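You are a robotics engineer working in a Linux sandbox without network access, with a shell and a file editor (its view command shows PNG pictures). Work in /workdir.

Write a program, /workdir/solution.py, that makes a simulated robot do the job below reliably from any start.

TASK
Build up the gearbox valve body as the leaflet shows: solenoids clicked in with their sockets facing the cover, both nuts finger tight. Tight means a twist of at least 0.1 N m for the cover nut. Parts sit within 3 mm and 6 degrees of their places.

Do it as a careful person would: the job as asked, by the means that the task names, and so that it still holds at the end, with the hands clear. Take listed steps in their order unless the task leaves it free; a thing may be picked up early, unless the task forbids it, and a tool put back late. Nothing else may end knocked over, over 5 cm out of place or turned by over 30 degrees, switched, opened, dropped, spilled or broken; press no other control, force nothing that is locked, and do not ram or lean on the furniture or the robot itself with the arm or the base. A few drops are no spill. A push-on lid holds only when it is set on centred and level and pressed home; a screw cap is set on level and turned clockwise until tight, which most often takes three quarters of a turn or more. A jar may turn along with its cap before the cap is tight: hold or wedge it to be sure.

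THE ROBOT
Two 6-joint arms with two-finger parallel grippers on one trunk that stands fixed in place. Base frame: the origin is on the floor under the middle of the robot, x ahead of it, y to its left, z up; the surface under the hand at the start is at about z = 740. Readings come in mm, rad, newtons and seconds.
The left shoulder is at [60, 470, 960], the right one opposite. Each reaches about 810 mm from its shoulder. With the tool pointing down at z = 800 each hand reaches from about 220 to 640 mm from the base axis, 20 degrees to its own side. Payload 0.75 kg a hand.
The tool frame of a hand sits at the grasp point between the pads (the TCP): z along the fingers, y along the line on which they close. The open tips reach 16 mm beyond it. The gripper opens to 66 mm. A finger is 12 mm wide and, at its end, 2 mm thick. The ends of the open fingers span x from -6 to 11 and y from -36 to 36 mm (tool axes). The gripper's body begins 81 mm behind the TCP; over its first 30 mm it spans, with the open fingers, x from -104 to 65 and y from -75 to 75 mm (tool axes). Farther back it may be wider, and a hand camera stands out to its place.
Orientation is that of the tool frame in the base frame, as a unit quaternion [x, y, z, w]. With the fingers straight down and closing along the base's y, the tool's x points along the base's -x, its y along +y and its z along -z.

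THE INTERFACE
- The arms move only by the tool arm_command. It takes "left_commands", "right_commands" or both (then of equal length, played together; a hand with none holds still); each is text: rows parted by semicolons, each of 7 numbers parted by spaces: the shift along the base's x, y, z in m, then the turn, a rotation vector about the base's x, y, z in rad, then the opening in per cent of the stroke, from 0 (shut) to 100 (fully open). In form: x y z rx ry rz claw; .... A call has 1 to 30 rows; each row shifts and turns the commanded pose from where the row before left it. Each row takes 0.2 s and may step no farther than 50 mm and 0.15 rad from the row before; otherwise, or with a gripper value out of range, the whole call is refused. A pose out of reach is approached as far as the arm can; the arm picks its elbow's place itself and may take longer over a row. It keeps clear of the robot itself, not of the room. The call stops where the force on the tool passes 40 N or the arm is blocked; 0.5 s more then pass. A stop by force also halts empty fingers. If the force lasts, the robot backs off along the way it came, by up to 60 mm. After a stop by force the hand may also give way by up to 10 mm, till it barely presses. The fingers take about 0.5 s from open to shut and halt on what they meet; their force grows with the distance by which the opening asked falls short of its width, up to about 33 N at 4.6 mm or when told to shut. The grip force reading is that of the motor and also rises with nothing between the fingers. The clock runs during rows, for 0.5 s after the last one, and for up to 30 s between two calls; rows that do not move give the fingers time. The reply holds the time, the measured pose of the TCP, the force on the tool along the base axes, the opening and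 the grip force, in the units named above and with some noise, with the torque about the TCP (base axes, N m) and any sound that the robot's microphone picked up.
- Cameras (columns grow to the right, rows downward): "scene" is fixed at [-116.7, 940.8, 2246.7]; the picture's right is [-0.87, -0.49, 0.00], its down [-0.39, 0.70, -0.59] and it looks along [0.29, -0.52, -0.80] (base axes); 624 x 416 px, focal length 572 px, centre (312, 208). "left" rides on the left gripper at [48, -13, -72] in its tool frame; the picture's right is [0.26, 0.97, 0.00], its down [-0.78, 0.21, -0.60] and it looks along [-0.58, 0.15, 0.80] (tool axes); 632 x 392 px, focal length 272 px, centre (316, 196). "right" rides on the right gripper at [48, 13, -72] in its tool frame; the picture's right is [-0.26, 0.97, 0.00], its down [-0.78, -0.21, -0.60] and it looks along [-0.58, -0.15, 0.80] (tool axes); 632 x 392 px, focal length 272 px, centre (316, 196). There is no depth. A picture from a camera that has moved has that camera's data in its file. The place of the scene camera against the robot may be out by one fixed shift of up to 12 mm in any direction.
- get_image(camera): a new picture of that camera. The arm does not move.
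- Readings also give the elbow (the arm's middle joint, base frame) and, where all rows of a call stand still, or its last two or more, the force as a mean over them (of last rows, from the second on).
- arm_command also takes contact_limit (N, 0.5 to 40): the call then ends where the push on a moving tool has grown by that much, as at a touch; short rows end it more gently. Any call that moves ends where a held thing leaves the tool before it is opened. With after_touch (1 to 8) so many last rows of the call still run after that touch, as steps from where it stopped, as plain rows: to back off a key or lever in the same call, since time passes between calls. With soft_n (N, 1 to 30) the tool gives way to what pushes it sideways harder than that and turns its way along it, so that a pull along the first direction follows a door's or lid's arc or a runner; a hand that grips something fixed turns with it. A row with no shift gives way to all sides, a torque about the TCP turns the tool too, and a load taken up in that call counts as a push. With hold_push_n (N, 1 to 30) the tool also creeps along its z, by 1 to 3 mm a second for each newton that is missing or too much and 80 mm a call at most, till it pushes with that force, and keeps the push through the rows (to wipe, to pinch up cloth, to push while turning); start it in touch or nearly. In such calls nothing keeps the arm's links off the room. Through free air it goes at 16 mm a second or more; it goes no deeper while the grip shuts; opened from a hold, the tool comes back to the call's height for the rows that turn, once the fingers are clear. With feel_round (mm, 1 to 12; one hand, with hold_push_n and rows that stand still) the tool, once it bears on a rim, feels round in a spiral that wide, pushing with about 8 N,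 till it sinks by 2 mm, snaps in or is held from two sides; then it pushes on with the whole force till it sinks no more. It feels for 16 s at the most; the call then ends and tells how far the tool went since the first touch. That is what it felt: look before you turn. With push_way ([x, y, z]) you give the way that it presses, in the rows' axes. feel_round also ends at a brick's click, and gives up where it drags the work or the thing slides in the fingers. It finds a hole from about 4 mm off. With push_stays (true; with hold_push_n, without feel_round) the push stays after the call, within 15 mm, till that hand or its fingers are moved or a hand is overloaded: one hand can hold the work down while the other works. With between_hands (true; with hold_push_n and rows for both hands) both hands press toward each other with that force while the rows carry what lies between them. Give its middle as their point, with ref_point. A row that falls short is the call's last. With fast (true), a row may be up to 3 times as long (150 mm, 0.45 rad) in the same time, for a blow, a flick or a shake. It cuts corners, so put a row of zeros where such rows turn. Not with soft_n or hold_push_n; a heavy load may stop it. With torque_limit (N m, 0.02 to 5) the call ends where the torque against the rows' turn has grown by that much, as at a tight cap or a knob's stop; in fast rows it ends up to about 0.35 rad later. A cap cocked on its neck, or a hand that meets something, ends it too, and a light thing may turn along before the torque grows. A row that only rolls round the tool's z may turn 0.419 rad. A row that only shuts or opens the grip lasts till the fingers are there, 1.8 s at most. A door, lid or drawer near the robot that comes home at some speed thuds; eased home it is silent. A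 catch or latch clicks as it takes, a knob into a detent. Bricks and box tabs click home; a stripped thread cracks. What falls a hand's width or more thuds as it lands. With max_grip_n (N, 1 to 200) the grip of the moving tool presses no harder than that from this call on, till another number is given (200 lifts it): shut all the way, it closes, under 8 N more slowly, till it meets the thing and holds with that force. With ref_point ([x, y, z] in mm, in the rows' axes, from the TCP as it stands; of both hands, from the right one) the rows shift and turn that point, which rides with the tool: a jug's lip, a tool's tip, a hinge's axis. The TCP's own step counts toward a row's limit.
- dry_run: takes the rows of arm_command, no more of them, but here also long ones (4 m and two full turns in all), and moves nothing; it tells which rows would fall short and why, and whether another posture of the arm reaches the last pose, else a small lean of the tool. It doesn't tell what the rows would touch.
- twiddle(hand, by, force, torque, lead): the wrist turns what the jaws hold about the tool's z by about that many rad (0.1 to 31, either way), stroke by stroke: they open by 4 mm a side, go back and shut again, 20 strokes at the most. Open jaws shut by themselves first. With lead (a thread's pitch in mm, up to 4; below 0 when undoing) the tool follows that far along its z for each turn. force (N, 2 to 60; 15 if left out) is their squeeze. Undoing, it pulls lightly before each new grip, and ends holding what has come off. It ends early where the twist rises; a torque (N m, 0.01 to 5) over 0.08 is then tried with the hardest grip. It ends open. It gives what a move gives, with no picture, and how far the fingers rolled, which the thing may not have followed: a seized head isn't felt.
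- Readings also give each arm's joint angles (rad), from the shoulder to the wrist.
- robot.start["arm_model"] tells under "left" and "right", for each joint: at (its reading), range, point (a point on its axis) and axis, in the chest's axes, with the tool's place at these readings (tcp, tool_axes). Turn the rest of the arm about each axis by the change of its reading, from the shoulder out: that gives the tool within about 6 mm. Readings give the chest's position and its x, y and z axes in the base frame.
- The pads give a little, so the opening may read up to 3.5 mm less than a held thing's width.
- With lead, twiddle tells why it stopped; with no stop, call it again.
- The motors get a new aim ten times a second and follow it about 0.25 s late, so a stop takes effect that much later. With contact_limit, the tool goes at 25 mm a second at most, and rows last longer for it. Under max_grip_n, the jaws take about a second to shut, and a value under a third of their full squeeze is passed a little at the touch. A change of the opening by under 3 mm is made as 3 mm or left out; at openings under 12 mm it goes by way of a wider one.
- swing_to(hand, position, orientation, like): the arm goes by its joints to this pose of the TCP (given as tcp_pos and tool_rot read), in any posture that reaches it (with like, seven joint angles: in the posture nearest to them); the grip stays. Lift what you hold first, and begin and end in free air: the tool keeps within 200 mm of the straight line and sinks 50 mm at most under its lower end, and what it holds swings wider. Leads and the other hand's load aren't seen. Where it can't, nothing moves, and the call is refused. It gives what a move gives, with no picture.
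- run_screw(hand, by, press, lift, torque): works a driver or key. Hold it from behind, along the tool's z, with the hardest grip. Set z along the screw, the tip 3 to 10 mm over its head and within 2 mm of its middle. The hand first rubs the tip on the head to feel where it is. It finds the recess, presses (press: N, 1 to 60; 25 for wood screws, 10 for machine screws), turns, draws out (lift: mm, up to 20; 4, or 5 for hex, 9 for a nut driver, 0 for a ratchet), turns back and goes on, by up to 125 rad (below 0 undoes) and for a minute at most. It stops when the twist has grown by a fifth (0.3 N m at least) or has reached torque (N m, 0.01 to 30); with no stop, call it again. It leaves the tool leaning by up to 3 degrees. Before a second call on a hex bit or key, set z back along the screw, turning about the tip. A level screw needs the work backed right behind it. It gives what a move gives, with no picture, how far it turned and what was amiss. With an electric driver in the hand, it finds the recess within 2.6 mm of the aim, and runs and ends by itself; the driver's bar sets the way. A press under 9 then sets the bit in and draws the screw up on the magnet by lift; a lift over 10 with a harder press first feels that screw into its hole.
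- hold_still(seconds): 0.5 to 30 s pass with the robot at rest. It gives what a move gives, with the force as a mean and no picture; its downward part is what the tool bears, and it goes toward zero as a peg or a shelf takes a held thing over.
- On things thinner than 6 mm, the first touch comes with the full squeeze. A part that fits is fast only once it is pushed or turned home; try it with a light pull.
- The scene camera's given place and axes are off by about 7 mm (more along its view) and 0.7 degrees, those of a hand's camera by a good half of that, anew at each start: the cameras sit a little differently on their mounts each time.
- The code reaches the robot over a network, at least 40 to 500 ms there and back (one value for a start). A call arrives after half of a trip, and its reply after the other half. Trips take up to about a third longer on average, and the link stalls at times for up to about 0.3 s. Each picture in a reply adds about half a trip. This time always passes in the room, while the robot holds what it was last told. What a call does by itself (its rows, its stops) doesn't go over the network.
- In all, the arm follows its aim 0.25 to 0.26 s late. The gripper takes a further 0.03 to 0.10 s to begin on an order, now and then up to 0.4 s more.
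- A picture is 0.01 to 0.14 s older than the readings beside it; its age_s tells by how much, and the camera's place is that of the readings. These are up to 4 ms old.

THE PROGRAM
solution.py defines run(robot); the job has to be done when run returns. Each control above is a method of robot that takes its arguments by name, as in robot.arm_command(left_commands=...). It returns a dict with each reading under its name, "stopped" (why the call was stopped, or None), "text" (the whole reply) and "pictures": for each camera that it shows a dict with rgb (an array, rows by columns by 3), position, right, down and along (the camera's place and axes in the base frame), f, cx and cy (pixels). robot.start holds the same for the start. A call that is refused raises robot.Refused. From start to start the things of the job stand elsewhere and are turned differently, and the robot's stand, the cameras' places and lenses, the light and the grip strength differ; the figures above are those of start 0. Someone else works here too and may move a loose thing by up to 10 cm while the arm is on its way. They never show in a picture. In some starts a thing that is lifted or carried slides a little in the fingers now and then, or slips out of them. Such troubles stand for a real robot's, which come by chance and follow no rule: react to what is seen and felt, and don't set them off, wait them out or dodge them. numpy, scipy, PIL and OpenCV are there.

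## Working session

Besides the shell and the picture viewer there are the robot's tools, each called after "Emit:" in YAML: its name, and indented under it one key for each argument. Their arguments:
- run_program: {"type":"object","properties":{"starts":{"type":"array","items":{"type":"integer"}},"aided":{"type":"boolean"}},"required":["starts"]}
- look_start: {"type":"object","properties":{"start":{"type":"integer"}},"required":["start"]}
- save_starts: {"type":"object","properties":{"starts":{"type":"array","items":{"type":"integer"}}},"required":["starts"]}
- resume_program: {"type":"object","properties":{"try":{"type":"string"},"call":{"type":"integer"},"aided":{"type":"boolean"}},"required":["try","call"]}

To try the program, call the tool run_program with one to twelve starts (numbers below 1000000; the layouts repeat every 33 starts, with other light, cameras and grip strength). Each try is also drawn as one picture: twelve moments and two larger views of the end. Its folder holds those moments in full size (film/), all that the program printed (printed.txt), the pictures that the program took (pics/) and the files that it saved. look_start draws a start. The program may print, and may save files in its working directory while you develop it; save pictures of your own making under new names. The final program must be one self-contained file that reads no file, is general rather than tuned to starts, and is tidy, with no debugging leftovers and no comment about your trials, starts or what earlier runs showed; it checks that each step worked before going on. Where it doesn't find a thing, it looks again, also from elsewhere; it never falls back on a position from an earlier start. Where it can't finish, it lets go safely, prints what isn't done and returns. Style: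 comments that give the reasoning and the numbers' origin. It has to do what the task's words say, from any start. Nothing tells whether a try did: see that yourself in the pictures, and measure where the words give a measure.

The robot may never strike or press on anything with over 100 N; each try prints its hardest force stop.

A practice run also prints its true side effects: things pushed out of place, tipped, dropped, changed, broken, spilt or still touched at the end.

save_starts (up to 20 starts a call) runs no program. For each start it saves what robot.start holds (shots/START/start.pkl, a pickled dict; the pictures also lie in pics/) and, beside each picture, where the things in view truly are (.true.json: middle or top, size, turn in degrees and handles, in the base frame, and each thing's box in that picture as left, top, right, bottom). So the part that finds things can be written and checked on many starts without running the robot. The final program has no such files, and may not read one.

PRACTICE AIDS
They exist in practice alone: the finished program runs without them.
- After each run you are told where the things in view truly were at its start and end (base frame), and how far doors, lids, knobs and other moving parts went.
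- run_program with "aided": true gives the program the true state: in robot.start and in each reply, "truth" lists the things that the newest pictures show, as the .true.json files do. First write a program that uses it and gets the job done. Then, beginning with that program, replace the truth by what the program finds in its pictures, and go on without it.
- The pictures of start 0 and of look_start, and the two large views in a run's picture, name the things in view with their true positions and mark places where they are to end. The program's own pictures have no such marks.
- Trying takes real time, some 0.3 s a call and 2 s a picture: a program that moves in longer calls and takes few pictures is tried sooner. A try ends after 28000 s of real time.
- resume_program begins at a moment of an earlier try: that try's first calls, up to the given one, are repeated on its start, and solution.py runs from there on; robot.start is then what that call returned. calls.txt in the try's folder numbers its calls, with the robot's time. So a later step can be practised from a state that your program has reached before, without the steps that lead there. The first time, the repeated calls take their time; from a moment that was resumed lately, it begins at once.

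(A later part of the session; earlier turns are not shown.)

```bash
cd /workdir; ls; wc -l src/*; cat tmp/build.sh; cat src/a_geom.py src/c_arm.py
```

```text
pics
runs
shots
solution.py
src
start0
tmp
   87 src/a_geom.py
  189 src/b_vision.py
  299 src/c_arm.py
  291 src/d_parts.py
  162 src/e_plan.py
  409 src/f_job.py
   41 src/x1.py
   44 src/x2.py
   58 src/x3.py
   53 src/x4.py
   20 src/x5.py
   12 src/x6.py
    6 src/x7.py
   21 src/x8.py
    6 src/x9.py
   54 src/xc.py
    9 src/xq.py
    5 src/xr.py
   35 src/z_dev.py
 1801 total
#!/bin/bash
cd /workdir/src; cat [a-h]_*.py $1 z_dev.py > ../solution.py; python3 -m py_compile ../solution.py; rm -rf ../__pycache__
import collections
import contextlib
import functools
import itertools

import cv2
import numpy as np
from scipy.optimize import least_squares
from scipy.spatial.transform import Rotation

DEG = np.pi / 180
TABLE = -52.0  # the body's top lies 52 mm over the bench


class Trouble(Exception):
    """A step could not be done."""


# ---------------------------------------------------------------- poses (4 x 4 matrices)

def at(x=0.0, y=0.0, z=0.0):
    return np.array([[1, 0, 0, x], [0, 1, 0, y], [0, 0, 1, z], [0, 0, 0, 1.0]])


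def rx(a):
    c, s = np.cos(a), np.sin(a)
    return np.array([[1, 0, 0, 0], [0, c, -s, 0], [0, s, c, 0], [0, 0, 0, 1.0]])


def ry(a):
    c, s = np.cos(a), np.sin(a)
    return np.array([[c, 0, s, 0], [0, 1, 0, 0], [-s, 0, c, 0], [0, 0, 0, 1.0]])


def rz(a):
    c, s = np.cos(a), np.sin(a)
    return np.array([[c, -s, 0, 0], [s, c, 0, 0], [0, 0, 1, 0], [0, 0, 0, 1.0]])


def pose(R, p):
    T = np.eye(4)
    T[:3, :3], T[:3, 3] = R, p
    return T


def inv(T):
    return pose(T[:3, :3].T, -T[:3, :3].T @ T[:3, 3])


def apply(T, points):
    return np.asarray(points, float) @ T[:3, :3].T + T[:3, 3]


def nudge(T, d):
    """T shifted by d[:3] and turned about its own origin by the rotation vector d[3:]."""
    return pose(cv2.Rodrigues(np.array(d[3:], float))[0] @ T[:3, :3], T[:3, 3] + d[:3])


def gap(A, B):
    """The d for which nudge(A, d) is B."""
    return np.r_[B[:3, 3] - A[:3, 3], Rotation.from_matrix(B[:3, :3] @ A[:3, :3].T).as_rotvec()]


def heading(T):
    return np.arctan2(T[1, 0], T[0, 0])


def unit(v):
    return v / (np.linalg.norm(v, axis=-1, keepdims=True) + 1e-12)


def pointing(azimuth, tilt=0.0, lean=0.0):
    """Fingers down, tipped by tilt towards the azimuth (about the closing line), then by lean to its left."""
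    return rz(azimuth) @ ry(np.pi - tilt) @ rx(-lean)


# ---------------------------------------------------------------- the valve body
# Measured by bundle adjustment on hand camera pictures. Rows are x, y; the radii are those of the chamfers' rims.

SOLENOID_HOLES = [(49.9, 105.0 - 42 * i) for i in range(6)]
BORES = [(-34.2, 75.1 - 40 * i) for i in range(3)]
SCREEN_HOLES = [(0.8, -80.0), (0.8, -115.0)]
PIPE_HOLES = [(-49.2, -76.0), (-49.2, -120.0)]
STUDS, STUD_TOP = [(-34.2, 113.1), (-34.2, -42.9)], 36.5
HOLES = np.array([(*c, r) for cs, r in ((SOLENOID_HOLES, 8.95), (BORES, 16.05), (SCREEN_HOLES, 8.05), (PIPE_HOLES, 6.12))
                  for c in cs])
BODY_X, BODY_Y = (-69.3, 74.8), 135.15


# ---------------------------------------------------------------- one arm

# Link lengths and joint ranges, from robot.start["arm_model"]. The upper arm is cranked by CRANK.
UPPER_ARM, CRANK, FOREARM, HAND = 305.85, 0.19595, 300.0, 199.7
LONGEST_REACH = 598.0  # of the wrist; straighter than this, the elbow no longer follows well
# The wrist stays bent by 0.3 rad at least, as its two rolls line up at zero.
JOINT_LOW, JOINT_HIGH = np.array([[-2.85, -1.65, 0.15, -1.95, 0.3, -2.85], [2.85, 1.215, 2.85, 1.95, 2.05, 2.85]])
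STIFFNESS = np.array([300.0, 280.0, 380.0, 60.0, 65.0, 60.0])  # N m / rad, roughly: torque over lag while pressing
STROKE = 66.0
# Unknowns of the calibration and how large they may be: six joint offsets, the camera's shift and turn on its
# mount, and the shift and turn of the robot's frame against the body.
SPREAD = np.array([0.002, 0.01, 0.01, 0.08, 0.08, 0.08] + [8] * 3 + [0.007] * 3 + [300, 300, 6, 0.3])


def lead(q, way):
    """How far each joint's aim must lie ahead of where it is to stop, moving up (way 1) or down (way -1).

    Friction grows with the load, so the sag and the friction of shoulder and elbow both go by the links' levers.
    The factors are fitted to slow sweeps of each joint in free air.
    """
    a, b, c = np.sin([q[1] + CRANK, q[1] + q[2], q[1] + q[2] + q[4]])
    up = np.array([2.1, -7.4 * a - 1.7 * b, 1.1 * b - 4.4 * c, 3.0, 3.5 - 1.8 * c, 2.0])
    down = np.array([-2.1, -24.9 * a - 19.7 * b - 2.5 * c, -15.1 * b - 5.0 * c, -3.0, -3.5 - 1.8 * c, -2.0])
    return np.where(way > 0, up, down) / 1000


def eased(length, pace):
    """Fractions of a way, one for each row, that start and end gently and step about pace at the most."""
    count = max(1, int(np.ceil(1.4 * length / pace)))
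    u = np.arange(1, count + 1) / count
    return 0.75 * (1 - np.cos(np.pi * u)) / 2 + 0.25 * u


class Arm:
    """An arm with its hand camera. Poses are the true ones in the body's frame; q are joint readings.

    The readings are off by a constant angle in each joint, so these are worked out from pictures of the body.
    """

    def __init__(self, robot, name):
        self.robot, self.name, self.side = robot, name, (-1 if name == "left" else 1)
        self.shoulder = np.array([60.0, -470.0 * self.side, 960.0])
        self.mount = rz(15 * DEG * self.side) @ at(51, 0, -72.3) @ ry(-36.7 * DEG) @ rz(np.pi / 2)
        self.rest = at(-170, -30 - 400 * self.side, 210) @ pointing(0)  # out of the other arm's way
        self.errors, self.sights, self.fingers, self.tint = np.zeros(16), [], None, np.ones(3)
        self.way, self.trim, self.opening, self.parked = np.ones(6), np.zeros(6), STROKE, False
        self.part = self.hold = None  # what the hand holds, and its pose in the tool frame
        self.snapped = False  # whether a snap has been heard since this was last cleared
        self.partner, self.synced = self, False  # the other arm; whether aim is exactly the commanded pose
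        self.read(robot.start)
        self.aim = self.q.copy()

    # -- kinematics

    def links(self, q):
        """The frames after each joint, in the robot's frame."""
        s, frames, T = self.side, [], at(*self.shoulder)
        for step in (rz(s * q[0]), ry(q[1] + CRANK), at(z=UPPER_ARM) @ ry(q[2] - CRANK), at(z=FOREARM) @ rz(s * q[3]),
                     ry(q[4]), rz(s * q[5]) @ at(z=HAND)):
            T = T @ step
            frames.append(T)
        return frames

    def chain(self, q):
        return self.links(q)[-1]

    def unchain(self, T, longest=np.inf):
        """The joint angles for a pose in the robot's frame, and the distance from shoulder to wrist that it needs."""
        w = T[:3, 3] - HAND * T[:3, 2] - self.shoulder
        waist, reach = np.arctan2(w[1], w[0]), np.linalg.norm(w)
        bend = np.arccos(np.clip((min(reach, longest) ** 2 - UPPER_ARM ** 2 - FOREARM ** 2) / (2 * UPPER_ARM * FOREARM), -1, 1))
        lift = np.arctan2(np.hypot(w[0], w[1]), w[2]) - np.arctan2(FOREARM * np.sin(bend), UPPER_ARM + FOREARM * np.cos(bend))
        M = (rz(waist) @ ry(lift + bend))[:3, :3].T @ T[:3, :3]
        return np.array([self.side * waist, lift - CRANK, bend + CRANK, self.side * np.arctan2(M[1, 2], M[0, 2]),
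                         np.arccos(np.clip(M[2, 2], -1, 1)), self.side * np.arctan2(M[2, 1], -M[2, 0])]), reach

    def base(self, errors=None):
        """The robot's frame in that of the body, which stands about 490 mm ahead with its top at 792 mm."""
        e = self.errors if errors is None else errors
        return at(*e[12:15]) @ rz(e[15]) @ at(-490, -30, -792)

    def tool(self, q=None, errors=None):
        e = self.errors if errors is None else errors
        return self.base(e) @ self.chain((self.q if q is None else q) + e[:6])

    def camera(self, errors=None):
        """The camera's pose in the tool frame."""
        return nudge(self.mount, (self.errors if errors is None else errors)[6:12])

    def joints(self, T):
        q, reach = self.unchain(inv(self.base()) @ T, LONGEST_REACH)
        return q - self.errors[:6], reach

    def reaches(self, T):
        q, reach = self.joints(T)
        return reach < LONGEST_REACH and (q > JOINT_LOW).all() and (q < JOINT_HIGH).all()

    def outward(self, point):
        """The azimuth from the shoulder to a point."""
        d = np.asarray(point)[:2] - apply(self.base(), self.shoulder)[:2]
        return np.arctan2(d[1], d[0])

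    def tipped(self, T, point):
        """T, tipped about the point by up to 4 degrees where that spares the arm its last 20 mm of reach."""
        out = self.outward(point)
        tip = np.clip((self.joints(T)[1] - 578) / HAND, 0, 4 * DEG)
        return at(*point) @ rz(out) @ ry(-tip) @ rz(-out) @ inv(at(*point)) @ T

    def jacobian(self, point):
        """Shift of a point that rides on the tool, and the tool's turn, for each joint's turn."""
        frames = [self.base() @ T for T in self.links(self.q + self.errors[:6])]
        axes = [T[:3, k] * (self.side if k == 2 else 1) for T, k in zip(frames, (2, 1, 1, 2, 1, 2))]
        return np.array([np.r_[np.cross(a, point - T[:3, 3]), a] for a, T in zip(axes, frames)]).T

    # -- moving

    def read(self, reply):
        self.reply = reply
        self.snapped |= "snap" in reply.get("text", "")
        self.q = self.unchain(pose(Rotation.from_quat(reply[self.name + "_tool_rot"]).as_matrix(), reply[self.name + "_tcp_pos"]))[0]
        self.width = reply[self.name + "_opening"]

    def swing(self, T):
        """Goes to T in free air. Unlike rows, this also tells exactly what the commanded pose is."""
        q = self.joints(T)[0]
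        self.way = np.sign(q - self.q)
        self.aim = q + lead(q, self.way)
        A = self.chain(self.aim)
        self.read(self.robot.swing_to(hand=self.name, position=A[:3, 3].tolist(),
                                      orientation=Rotation.from_matrix(A[:3, :3]).as_quat().tolist()))
        self.synced = True
        return self.went()

    def went(self):
        """Whether the last call ran through. A stop resets the commanded poses of both arms to where they then are."""
        if self.reply["stopped"] or "out of reach" in self.reply["text"]:
            self.aim, self.synced, self.partner.synced = self.q.copy(), False, False
            return False
        return True

    def sync(self):
        if not self.synced:
            with contextlib.suppress(self.robot.Refused):
                self.swing(self.tool())

    def rows(self, a, b):
        """Rows from one joint aim to another, within the limits of 50 mm and 0.15 rad a row (0.419 for a pure roll)."""
        d = gap(self.chain(a), self.chain(b))
        most = 0.41 if (a[:5] == b[:5]).all() else 0.145
        if np.linalg.norm(d[:3]) < 48 and np.linalg.norm(d[3:]) < most and abs(b - a).max() < 0.5:
            return [d / [1000, 1000, 1000, 1, 1, 1]]
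        return self.rows(a, (a + b) / 2) + self.rows((a + b) / 2, b)

    def send(self, aims, **options):
        """Plays joint aims as rows. Returns False where the robot stopped them or fell short."""
        claw = np.clip(100 * self.opening / STROKE, 0, 100)
        rows = [row for a, b in zip([self.aim] + aims, aims) for row in self.rows(a, b)]
        for first in range(0, len(rows), 30):
            text = ";".join(" ".join(f"{v:.6f}" for v in (*row, claw)) for row in rows[first:first + 30])
            self.read(self.robot.arm_command(**{self.name + "_commands": text}, **options))
            if not self.went():
                return False
        self.aim = aims[-1]
        return True

    def follow(self, path, extra=0.0, **options):
        """Moves through joint readings, each aim set ahead by the friction and sag to be expected."""
        aims, last = [], self.q
        for q in path:
            moving = abs(q - last) > 0.0015
            self.way, last = np.where(moving, np.sign(q - last), self.way), np.where(moving, q, last)
            aims.append(q + lead(q, self.way) + self.trim + extra)
        return self.send(aims, **options)

    def line(self, start, end, pace):
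        d = gap(start, end)
        return [self.joints(nudge(start, u * d))[0] for u in eased(max(np.linalg.norm(d[:3]), 250 * np.linalg.norm(d[3:])), pace)]

    def arc(self, start, end, pace):
        """A way that is straight in the joints, and so stays within reach."""
        a, b = self.joints(start)[0], self.joints(end)[0]
        length = max(np.linalg.norm(gap(start, end)[:3]), 250 * abs(b - a).max())
        return [a + u * (b - a) for u in eased(length, pace)]

    def move(self, T, pace=25.0, **options):
        return self.follow(self.line(self.tool(), T, pace), **options)

    def settle(self, T, point=(0, 0, 0), tolerance=0.7, height=1.5):
        """Corrects until the point (tool frame) is within tolerance sideways and within height of where T puts it.

        Each move scatters by about half a millimetre, and by more far out, so the tolerances widen with each try.
        """
        for ease in 1.12 ** np.arange(12):
            now = self.tool()
            miss = np.r_[apply(T, point) - apply(now, point), gap(now, T)[3:]]
            if max(np.hypot(*miss[:2]) / tolerance, abs(miss[2]) / height, np.linalg.norm(miss[3:]) / 0.02) < ease:
                return True
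            # Damped, since the aims scatter by some mrad in a way that hardly moves the tool.
            J = self.jacobian(apply(now, point)) * np.array([1, 1, 0.5, 60, 60, 60])[:, None]
            step = np.linalg.solve(J.T @ J + 50.0 ** 2 * np.eye(6), J.T @ (miss * [1, 1, 0.5, 60, 60, 60]))
            self.way = np.where(abs(step) > [0.0005, 0.002, 0.001, 0.001, 0.001, 0.002], np.sign(step), self.way)
            self.trim = np.clip(self.trim + 0.5 * step, -0.03, 0.03)
            q = self.joints(T)[0]
            if not self.send([q + lead(q, self.way) + self.trim]):
                break
        return False

    def slide(self, T, start, end, point, most):
        """Moves T's height from start to end while a part in the hand runs in its hole through the point.

        An aim that runs ahead of a soft arm also pushes sideways and wedges the part. So each step is short and
        begins where the hand has got to, and where it sticks a straight force is added, up to most newtons.
        """
        way, force = np.sign(end - start), 0.0
        for _ in range(12):
            here = gap(T, self.tool())[2]
            if way * (end - here) < 2.5:
                return True
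            there = here + np.clip(end - here, -12, 12)
            went = self.follow(self.line(at(z=here) @ T, at(z=there) @ T, 5), self.give(point, -way * force))
            stuck = way * (gap(T, self.tool())[2] - here) < 0.3 * abs(there - here)
            note('      slide', here, there, force, gap(T, self.tool())[:3], np.array(self.reply[self.name + '_wrist_force']))
            if not went or stuck and force >= most:
                break
            force = min(most, force + 5) if stuck else max(0.0, force - 5)
        return False

    def roll(self, angle, pace=0.4, **options):
        """Turns the last joint alone to this reading."""
        angles = np.linspace(self.aim[5], angle, 2 + int(abs(angle - self.aim[5]) / pace))[1:]
        return self.send([np.r_[self.aim[:5], a] for a in angles], **options)

    def grip(self, opening, force=200):
        """Sets the opening in mm and returns the width that the fingers stop at."""
        self.opening = opening
        self.send([self.aim], max_grip_n=force)
        return self.width

    def give(self, point, force):
        """How far the joints give under a downward push of this force at the point."""
        return self.jacobian(np.array(point, float))[:3].T @ [0, 0, -force] / 1000 / STIFFNESS

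    def press(self, T, point, force):
        q = self.joints(T)[0]
        return self.send([q + lead(q, self.way) + self.trim + self.give(point, force)] * 2)

    def relax(self):
        """Takes the push off, so that the hand stays put when it lets go."""
        self.send([self.q + (lead(self.q, np.ones(6)) + lead(self.q, -np.ones(6))) / 2 + self.trim])

    # -- looking

    def look(self):
        picture = self.robot.get_image(camera=self.name)["pictures"][self.name]
        return View(picture["rgb"] / self.tint, picture["f"], (picture["cx"], picture["cy"]), self.tool() @ self.camera(), self.tool(), self.width)

    def facing(self, point, attitude, distance, row=110.0):
        """The tool pose with this attitude that shows the point in that picture row, which the fingers leave free."""
        ray = unit(np.array([0, (row - 196) / 272, 1]))
        return at(*(np.array(point) - apply(attitude @ self.camera(), distance * ray))) @ attitude

    def learn(self, view, fit):
        """Takes a sight of the body into the calibration and moves the view to where it then stands."""
        # The readings are good to about 0.25 mm and 1.2 mrad at the tool.
        lever = np.eye(6)
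        lever[:3, 3:] = np.cross(np.eye(3), fit.T[:3, 3] - self.tool()[:3, 3]).T
        cov = 0.3 * fit.cov + lever @ np.diag([0.25 ** 2] * 3 + [0.0012 ** 2] * 3) @ lever.T
        self.sights.append((self.q.copy(), inv(view.T) @ fit.T, np.linalg.cholesky(np.linalg.inv(cov)).T))
        self.calibrate()
        view.tool, view.T = self.tool(), self.tool() @ self.camera()

    def calibrate(self):
        def misses(x):
            e = x * SPREAD
            camera = self.camera(e)
            out = [x] + [weight @ gap(np.eye(4), self.tool(q, e) @ camera @ seen) for q, seen, weight in self.sights[-30:]]
            if self.fingers:
                out.append(self.fingers[1] @ gap(np.eye(4), camera @ self.fingers[0]))
            return np.concatenate(out)

        self.errors = least_squares(misses, self.errors / SPREAD, loss="soft_l1", f_scale=2.0, x_scale="jac", max_nfev=12).x * SPREAD

    def learn_fingers(self, views):
        """Finds the camera's place against the open fingers, which alone stay dark in all of the views."""
        view = views[-1]
        view = View(view.rgb, view.f, view.centre + 0.5, self.mount, np.eye(4), STROKE)
        fit = fit_fingers(view, np.median([v.rgb.max(2) for v in views], 0).astype(np.float32))
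        if fit.share > 0.6:
            self.fingers = (inv(self.mount) @ fit.T, np.linalg.cholesky(np.linalg.inv(0.3 * fit.cov)).T)
            self.calibrate()

    def learn_tint(self, views):
        """The body's top is neutral grey, which tells the camera's colour cast."""
        places = np.array(list(itertools.product(range(-15, 35, 5), range(-60, 120, 5), [0])), float)
        colours = np.vstack([sample(view.rgb, view.project(places)[None])[0] for view in views])
        colours = colours[colours.sum(1) > np.nanmedian(colours.sum(1))]
        self.tint = np.median(colours / colours.mean(1, keepdims=True), 0)
```

```bash
cd /workdir; cat src/f_job.py
```

```text
# ---------------------------------------------------------------- the job

class Astray(Trouble):
    """A part is not where it was thought to be, so the bench has to be searched again."""


def slack(T, hand, point, shift, turn):
    """The covariance of a part at T that may shift and turn by so much along the hand's axes, about a point."""
    A = np.kron(np.eye(2), hand[:3, :3])
    A[:3, 3:] = np.cross(hand[:3, :3].T, T[:3, 3] - apply(hand, point)).T
    return A @ spread(*shift, *turn) @ A.T


class Job:
    def __init__(self, robot):
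        self.robot, self.bench = robot, Bench()
        self.arms = [Arm(robot, "left"), Arm(robot, "right")]
        self.arms[0].partner, self.arms[1].partner = self.arms[::-1]

    # -- getting about

    def park(self, arm):
        if not arm.parked:
            self.travel(arm, arm.rest)
            arm.parked = True

    def travel(self, arm, T):
        """Straight up until the hand and its load are over everything, across, and straight down to T."""
        if not arm.partner.parked and T is not arm.rest:
            self.park(arm.partner)
        arm.parked, arm.trim = False, np.clip(arm.trim, -0.005, 0.005)
        points = np.vstack([HAND_POINTS, finger_points(arm.width)])
        if arm.part:
            corners = [(x, y * (half + radius), bottom) for x in (-15, 15) for y in (-1, 1) for _, _, _, half, radius, bottom, _ in arm.part.kind.solids]
            points = np.vstack([points, apply(arm.hold, corners)])

        def lacking(A):
            return max(0.0, CLEAR - apply(A, points)[:, 2].min())

        for pace in (10 if arm.part and arm.part.kind is COVER else 22, 5):
            arm.sync()
            start = arm.tool()
            ends = [at(z=lacking(A)) @ A for A in (start, T)]
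            sag = at(z=max(lacking(arm.tool(q)) for q in arm.arc(*ends, 30)))
            up, over = (sag @ A for A in ends)
            went = arm.follow(arm.line(start, up, pace) + arm.arc(up, over, pace + 10) + arm.line(over, T, 18))
            if "blocked" not in (arm.reply["stopped"] or ""):  # a loaded shoulder that falls behind counts as blocked
                break
        self.guard(arm, went)

    def guard(self, arm, went):
        """Checks a move that should have met nothing."""
        if arm.part and arm.width < arm.part.kind.width / 2:
            self.lose(arm)
        if not went:
            arm.swing(at(z=30) @ arm.tool())
            if arm.part and arm.width < arm.part.kind.width / 2:
                self.lose(arm)
            raise Trouble("the hand was stopped on its way")

    def lose(self, arm):
        part, arm.part = arm.part, None
        self.bench.loose.remove(part)
        arm.opening = STROKE
        arm.swing(at(z=20) @ arm.tool())
        raise Astray(f"the {part.kind.name} slipped out of the fingers")

    # -- looking round

    def calibrate(self, arm):
        """Looks at the body with each wrist joint at several angles, which tells how far the readings are off."""
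        s = -arm.side
        arm.swing(arm.facing((0, 30 * s, 0), pointing(arm.outward((0, 0))), 300, 130))
        arm.parked, views = False, []
        for y, roll, tilt, lean, distance in ((30, 0, 0, 0, 300), (40, 60, 0, 0, 210), (50, 0, 0, 22, 200), (60, 0, -20, 0, 220),
                                              (40, -60, 0, 0, 210), (50, 0, 0, -22, 200), (0, 0, 25, 0, 190), (70, 20, 0, 0, 160)):
            if views:
                azimuth = arm.outward((0, y * s))
                attitude = pointing(azimuth, tilt * DEG, lean * DEG) @ rz(roll * DEG * s)
                poses = [arm.facing((-back * np.cos(azimuth), y * s - back * np.sin(azimuth), 0), attitude, distance) for back in range(0, 200, 20)]
                arm.follow(arm.arc(arm.tool(), next(filter(arm.reaches, poses), poses[-1]), 40))
            views.append(arm.look())
            fit = fit_body(views[-1], np.eye(4), spread(20, 20, 20, 0.1, 0.1, 0.1), (16, 12, 8, 5, 3, 2))
            if fit.share < 0.6 or not arm.sights:
                fit = search_body(views[-1])
            if fit.hits > 100:
                arm.learn(views[-1], fit)
            if len(views) == 5 and arm.sights:
                arm.learn_fingers(views)
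        note(arm.name, len(arm.sights), arm.errors * ([1e3] * 6 + [1] * 3 + [1e3] * 3 + [1] * 3 + [1e3]))
        if len(arm.sights) < 4:
            raise Trouble("the valve body was not seen")
        arm.learn_tint(views)

    def view(self, arm, point, tilt, distance):
        """A picture with the point in the part of it that the open fingers leave free, or None if out of reach."""
        arm.opening = STROKE
        for more in range(0, 41, 5):
            T = arm.facing(point, pointing(0, tilt + more * DEG) @ rz(-15 * DEG * arm.side), distance, 75)
            if arm.reaches(T):
                self.travel(arm, T)
                return arm.look()
        return None

    def survey(self, arm):
        """Finds the loose parts on one arm's side of the body, row by row until all are there."""
        bench = self.bench
        bench.loose = [part for part in bench.loose if part.kind.side != arm.name or part.stops]
        stock = collections.Counter((seat.kind, seat.paint) for seat in LEAFLET if seat.kind.side == arm.name)
        stock -= collections.Counter((part.kind, part.paint) for part in bench.loose + bench.fitted)
        known, seen = list(bench.loose), []
        middle = 300 if arm.name == "left" else -235
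        for y, tilt in ((middle, 18), (middle + 110, 10), (middle - 110, 10), (middle, 30), (middle + 220, 18), (middle - 220, 18)):
            for x in range(285, 740, 90):
                view = self.view(arm, apply(arm.base(), (x, y, 755)), tilt * DEG, 290)
                for kind, paint in stock if view else ():
                    for fit in kind.find(view, paint, kind.stored, kind.floor, view.T[:2, 3] + [130, 0], 300):
                        self.record(seen, kind, paint, fit, view)
            bench.loose, missing = list(known), stock.copy()
            for part in sorted(seen, key=lambda part: -part.score):
                key = part.kind, part.paint
                if part.score > 0.3 and missing[key] and bench.clearance(apply(part.T, [(0, 0, -10)]), trays=False)[0] > 3:
                    missing[key] -= 1
                    bench.loose.append(part)
            note('survey', arm.name, y, [(p.kind.name[:3], p.paint[:3], round(float(p.score), 2), p in bench.loose) for p in seen if p.score > .2], dict(+missing))
            if not +missing:
                break
        bench.trays += [post(*part.T[:2, 3], 34, TABLE, part.floor) for part in bench.loose if part not in known and part.floor > TABLE]

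    @staticmethod
    def record(seen, kind, paint, fit, view):
        """Adds a sighting. Lookalikes, as on the leaflet, are at another height and so shift from view to view."""
        if fit.quality < 0.42:
            return
        part = next((part for part in seen if (part.kind, part.paint) == (kind, paint) and np.linalg.norm(gap(part.T, fit.T)[:2]) < 9), None)
        if part is None:
            part = Part(kind, paint, fit.T, kind.floor)
            part.best, part.view = 0, None
            seen.append(part)
        if part.view is not view:
            part.score += fit.quality - 0.3
        merit = fit.quality ** 3 / np.linalg.norm(view.T[:3, 3] - fit.T[:3, 3])
        if merit > part.best:
            part.best, part.T = merit, fit.T
        part.view = view

    def check_body(self, arm, view):
        """Refines the calibration for the arm's present posture, if enough of the body shows."""
        fit = fit_body(view, np.eye(4), spread(1.5, 1.5, 1.5, 0.006, 0.006, 0.006), (5, 3, 2), lambda places: self.bench.hides(view, places))
        note('    body', fit.hits, fit.share, gap(np.eye(4), fit.T) * [1, 1, 1, 57, 57, 57])
        if fit.hits > 50 and fit.share > 0.6:
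            arm.learn(view, fit)

    # -- handling

    def pick(self, carry):
        arm, part, kind = carry.arm, carry.part, carry.part.kind
        hand = carry.first @ inv(carry.hold)
        arm.opening = kind.width + 2 * kind.room
        self.travel(arm, at(z=kind.depth + 22) @ part.T @ hand)
        view = arm.look()
        for doubt in (3, 6, 10):
            fit = kind.track(view, part.T, spread(doubt, doubt, 1.5, 0.004, 0.004, 0.2 if kind is NUT else 0.05), part.floor)
            sure = kind.sureness(view, part.paint, fit) * (fit.hits >= 20)
            note('  pick', view.id, fit.hits, fit.share, sure, gap(part.T, fit.T) * [1, 1, 1, 57, 57, 57])
            if sure > 0.5:
                break
        else:
            self.bench.loose.remove(part)
            raise Astray(f"the {kind.name} is no longer where it was")
        part.T = at(*fit.T[:3, 3]) @ rz(heading(fit.T if kind.period else part.T))
        T, tips = part.T @ hand, (kind.pad, 0, 12)
        self.guard(arm, arm.move(at(z=kind.depth + 4) @ T, 10))
        arm.settle(at(z=kind.depth + 4) @ T, tips, 1.5, 3.0)
        self.guard(arm, arm.move(T, 6))
        arm.settle(T, tips, 1.0, 1.0)
        note('    at', gap(T, arm.tool()) * [1, 1, 1, 57, 57, 57])
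        width = arm.grip(0, 15 if carry.dragged else 200)  # a hard grip would tip the cover to the leaning pads
        note('    width', width, gap(T, arm.tool()) * [1, 1, 1, 57, 57, 57])
        # The pads give by up to 3.5 mm; a leaning grip or one over a nut's corners is wider.
        if not kind.width - 4 < width < kind.width * 1.17 + 0.5:
            arm.grip(kind.width + 2 * kind.room)
            arm.move(at(z=40) @ arm.tool(), 10)
            self.bench.loose.remove(part)
            raise Astray(f"the fingers closed at {width:.0f} mm on the {kind.name}")
        # The pads centre the part and square it up, except for a solenoid's turn about its own axis.
        off, axis = gap(carry.hold, inv(arm.tool()) @ part.T @ carry.first), carry.hold[:3, 2]
        turn = [0, off[4], 0] + axis * (axis @ off[3:]) * (kind is SOLENOID)
        arm.part, arm.hold = part, nudge(carry.hold, np.r_[off[0], 0, off[2], turn])
        if carry.dragged:
            return
        lift = part.floor + kind.height - part.T[2, 3] + 5
        if part.floor > TABLE and not arm.slide(arm.tool(), 0, lift, part.T[:3, 3], 20):
            self.guard(arm, True)
            self.let_go(arm, part.T, part.floor)
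            raise Astray(f"the {kind.name} sticks")
        self.guard(arm, arm.move(at(z=10) @ arm.tool(), 6))

    def check_hold(self, arm, view):
        """Looks whether the part has slid in the fingers."""
        kind, T, pads = arm.part.kind, view.tool @ arm.hold, (arm.part.kind.pad, 0, 11)
        still = kind.track(view, T, slack(T, view.tool, pads, (0.6, 0.4, 0.6), (0.004, 0.012, 0.015)))
        slid = kind.track(view, T, slack(T, view.tool, pads, (3, 0.4, 4), (0.004, 0.08, 0.03)))
        note('    hold', view.id, still.hits, still.share, gap(arm.hold, inv(view.tool) @ still.T) * [1, 1, 1, 57, 57, 57], slid.hits, slid.share, gap(arm.hold, inv(view.tool) @ slid.T) * [1, 1, 1, 57, 57, 57])
        LOG.append(('hold', view.id, kind.name, T, still.T, slid.T))
        if slid.share > max(0.6, still.share + 0.12):
            arm.hold = inv(view.tool) @ slid.T
        elif still.share > 0.55:
            arm.hold = inv(view.tool) @ still.T

    def let_go(self, arm, T, floor):
        part, arm.part = arm.part, None
        part.T, part.floor = T, floor
        arm.relax()
        arm.grip(min(STROKE, arm.width + 8))
        self.guard(arm, arm.move(at(z=part.kind.depth + 20) @ arm.tool(), 8))

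    def set_down(self, carry):
        """Stands the part on the bench."""
        arm, seat = carry.arm, carry.seat
        self.travel(arm, at(z=10) @ seat.T @ carry.last @ inv(arm.hold))
        self.check_hold(arm, arm.look())
        T = seat.T @ carry.last @ inv(arm.hold)
        arm.settle(at(z=8) @ T, tolerance=2.0, height=3.0)
        arm.follow(arm.line(at(z=8) @ T, at(z=-3) @ T, 3))
        note('    set down', gap(T, arm.tool()) * [1, 1, 1, 57, 57, 57])
        self.let_go(arm, seat.T @ carry.last, seat.floor)

    def drag(self, carry):
        arm, end = carry.arm, carry.seat.T @ carry.last @ inv(carry.arm.hold)
        went = arm.follow(arm.line(arm.tool(), end, 8))
        note('    dragged', gap(end, arm.tool()) * [1, 1, 1, 57, 57, 57], arm.width, force(arm))
        self.guard(arm, went)
        T = arm.tool() @ arm.hold @ inv(carry.last)
        arm.part, carry.part.T = None, at(*T[:2, 3], carry.seat.T[2, 3]) @ rz(heading(T))
        arm.grip(COVER.width + 2 * COVER.room)
        self.guard(arm, arm.move(at(z=45) @ arm.tool(), 8))

    def tries(self, carry):
        """Holds the part's foot over the mouth of its seat, again and again, and yields the hand's pose for touching it.

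        If the foot does not go in where it is seen to belong, it is tried on rings round that place.
        """
        arm, seat, kind = carry.arm, carry.seat, carry.part.kind
        mouth = np.r_[seat.T[:2, 3], seat.mouth]

        def touching(radius=0.0, angle=0.0):
            T = at(*mouth) @ at(radius * np.cos(angle), radius * np.sin(angle), kind.height) @ carry.last @ inv(arm.hold)
            return arm.tipped(T, mouth) if kind is NUT else T

        self.travel(arm, at(z=7) @ touching())
        for radius, count in ((0, 2), (1.2, 3), (0, 1), (2.2, 6), (3.5, 6)):
            for angle in np.arange(count) * 2 * np.pi / count + radius:
                view = arm.look()
                self.check_body(arm, view)
                self.check_hold(arm, view)
                over, foot = at(z=4) @ touching(radius, angle), apply(arm.hold, (0, 0, -kind.height))
                self.guard(arm, arm.move(over, 6))
                arm.settle(over, foot, 0.7, 2.0)
                note('    over', radius, np.r_[apply(arm.tool(), foot) - apply(over, foot), 57 * gap(over, arm.tool())[3:]], arm.joints(over)[1])
                yield at(z=-4) @ over
                self.guard(arm, arm.move(at(z=7) @ touching(), 5))
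        raise Trouble(f"the {kind.name} does not go in")

    def insert(self, carry, home):
        """Slides the part in and, if it is to stay, pushes it home."""
        arm, seat, kind = carry.arm, carry.seat, carry.part.kind
        for touch in self.tries(carry):
            arm.follow(arm.line(at(z=4) @ touch, at(z=-8) @ touch, 4))
            note('    inside', gap(touch, arm.tool()) * [1, 1, 1, 57, 57, 57], force(arm))
            if -5 < gap(touch, arm.tool())[2] < -1.5:  # the arm may just be lagging
                arm.press(at(z=-7) @ touch, seat.T[:3, 3], 5)
            # A part that stands on the rim may also have given way in the fingers.
            self.check_hold(arm, arm.look())
            foot = apply(arm.tool() @ arm.hold, (0, 0, -kind.height))
            note('    foot', foot - np.r_[seat.T[:2, 3], seat.mouth], gap(touch, arm.tool())[2])
            if foot[2] < seat.mouth - 4:
                break
        T = seat.T @ carry.last @ inv(arm.hold)
        T = at(z=max(0, 1 - apply(T, finger_points(arm.width))[:, 2].min())) @ T  # the fingertips stay off the body
        arm.slide(T, gap(T, arm.tool())[2], 0, seat.T[:3, 3], min(15, kind.push))
        note('    down', gap(T, arm.tool()) * [1, 1, 1, 57, 57, 57], force(arm))
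        self.push(arm, T, seat, kind.push if home else 4)
        self.let_go(arm, seat.T, seat.floor)

    @staticmethod
    def push(arm, T, seat, most):
        """Presses down in steps of about 6 N, up to most or until the part snaps in."""
        arm.way = np.sign(arm.joints(at(z=-10) @ T)[0] - arm.joints(T)[0] + 1e-4 * arm.way)
        for step in np.linspace(0, most, int(most / 7) + 2)[1:]:
            if arm.snapped or not arm.press(T, seat.T[:3, 3], step):
                break
            note('    press', step, gap(T, arm.tool()) * [1, 1, 1, 57, 57, 57], force(arm), arm.width)

    def misfit(self, arm, part, seat):
        """How the part is off its seat (as for nudge), or None where it is not seen there."""
        view = arm.look()
        self.check_body(arm, view)
        fit = part.kind.track(view, seat.T, spread(0.6, 0.6, 4, 0.02, 0.02, 0.06 if part.kind is not NUT else 0.3), seat.floor)
        sure = part.kind.sureness(view, part.paint, fit)
        note('    misfit', view.id, fit.hits, fit.share, sure, gap(seat.T, fit.T) * [1, 1, 1, 57, 57, 57], np.sqrt(fit.cov[2, 2]))
        return gap(seat.T, fit.T) if sure > 0.45 else None

    def tamp(self, arm, part, seat, high, push):
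        """Pushes the part down with the fingertips."""
        kind, options = part.kind, []
        for tilt in TILTS:
            tips = (4.5 + min(4.9, tilt / DEG), 0, 16.3)
            options += [(tilt, seat.T @ pointing(azimuth, tilt) @ inv(at(*tips)))
                        for azimuth in (np.arange(-30, 31, 10) * DEG if kind is PIPE else np.arange(-90, 91, 15) * DEG)]
        cost = self.bench.strain(arm, [T for _, T in options], kind.span, part) + [(tilt / (20 * DEG)) ** 2 for tilt, _ in options]
        T = options[cost.argmin()][1]
        note('  tamp', high, push, cost.min(), options[cost.argmin()][0] / DEG)
        arm.opening = kind.span
        self.travel(arm, at(z=high + 6) @ T)
        arm.settle(at(z=high + 5) @ T, (4.5, 0, 16), 1.0, 2.5)
        arm.follow(arm.line(at(z=high + 5) @ T, T, 3))
        self.push(arm, T, seat, push)
        arm.relax()
        self.guard(arm, arm.move(at(z=15) @ arm.tool(), 8))
        arm.opening = kind.width + 2 * kind.room
        self.guard(arm, arm.move(at(z=15) @ arm.tool(), 8))

    def screw(self, carry):
        """Starts the nut on its stud and runs it down, five flats at a stroke."""
        arm, seat = carry.arm, carry.seat
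        first, last = -150 * DEG * arm.side, 150 * DEG * arm.side  # readings of the last joint; clockwise from above
        say = lambda t, T: note('    ' + t, gap(T, arm.tool())[:3], arm.q[5], force(arm), arm.reply[arm.name + '_moment'], arm.width)
        for touch in self.tries(carry):
            middle = arm.q[5]
            arm.follow(arm.line(at(z=4) @ touch, at(z=-4) @ touch, 4))
            say('on', touch)
            arm.roll(last, 0.3)
            say('forth', touch)
            touch = touch @ rz((last - arm.joints(touch)[0][5]) * arm.side)
            arm.follow(arm.line(touch, at(z=12) @ touch, 4))
            say('pull', touch)
            self.guard(arm, True)
            if gap(touch, arm.tool())[2] < 9 and arm.reply[arm.name + '_wrist_force'][2] < -8:
                break
            arm.roll(middle)
        arm.relax()
        arm.part, carry.part.T = None, seat.T
        for stroke in range(14):
            T = at(z=max(-0.5 - 1.04 * stroke, -8)) @ touch
            arm.grip(28)
            arm.follow(arm.line(T, at(z=7) @ T, 7))
            arm.roll(first)
            T = T @ rz((first - last) * arm.side)
            arm.follow(arm.line(at(z=7) @ T, T, 4))
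            say('open', T)
            arm.settle(T, (0, 0, 11), 1.0, 1.5)
            arm.grip(0)
            say('shut', T)
            if stroke < 6:
                went = arm.roll(last, 0.3, torque_limit=0.2)
                say('turned', T)
            else:
                for a in np.linspace(first, last, 44)[1:]:
                    went = arm.roll(a)
                    say('step', T)
                    if not went or abs(arm.reply[arm.name + '_moment'][2]) > 0.4: went = False; break
            if not went:
                break
        arm.grip(28)
        arm.swing(at(z=35) @ arm.tool())
        arm.roll(0.0)

    def fit(self, seat):
        """Takes a part of the right sort to the seat, by way of stopovers where needed."""
        bench = self.bench
        for _ in range(8):
            parts = [part for part in bench.loose if (part.kind, part.paint) == (seat.kind, seat.paint)]
            try:
                if not parts:
                    raise Astray(f"no {seat.paint} {seat.kind.name} was found")
                carry = plan(bench, self.arms, [part for part in parts if part.stops] or parts, seat)
                arm, part = carry.arm, carry.part
                note(seat.kind.name, seat.paint, arm.name, 'stop' if carry.seat is not seat else '', carry.seat.T[:2, 3], carry.grip / [DEG, DEG, DEG, 1], carry.cost, heading(carry.first) / DEG, heading(carry.last) / DEG, 'call', self.robot.n)
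                self.pick(carry)
                arm.snapped = False
                if carry.seat is not seat:
                    part.stops += 1
                    self.drag(carry) if carry.dragged else self.set_down(carry) if carry.seat.mouth == TABLE else self.insert(carry, False)
                    continue
                self.screw(carry) if seat.kind is NUT else self.insert(carry, True)
                bench.loose.remove(part)
                bench.fitted.append(part)
                off = self.misfit(arm, part, seat)
                if seat.kind is SOLENOID and not arm.snapped or seat.kind not in (SOLENOID, NUT) and off is not None and off[2] > 1.2:
                    self.tamp(arm, part, seat, max(off[2], 0) if off is not None else 8, 33 if seat.kind is SOLENOID else 25 if seat.kind is not SPRING else 4)
                    self.misfit(arm, part, seat)
                return
            except Astray as trouble:
                note('ASTRAY', trouble)
                self.survey(next(arm for arm in self.arms if arm.name == seat.kind.side))
        raise Trouble(f"the {seat.paint} {seat.kind.name} could not be brought to its place")

    def prepare(self):
        for arm in self.arms[::-1]:
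            arm.swing(arm.rest)
            arm.parked = True
        for arm in self.arms:
            arm.errors[12:] = self.arms[0].errors[12:]
            self.calibrate(arm)
            self.survey(arm)
            self.park(arm)
```

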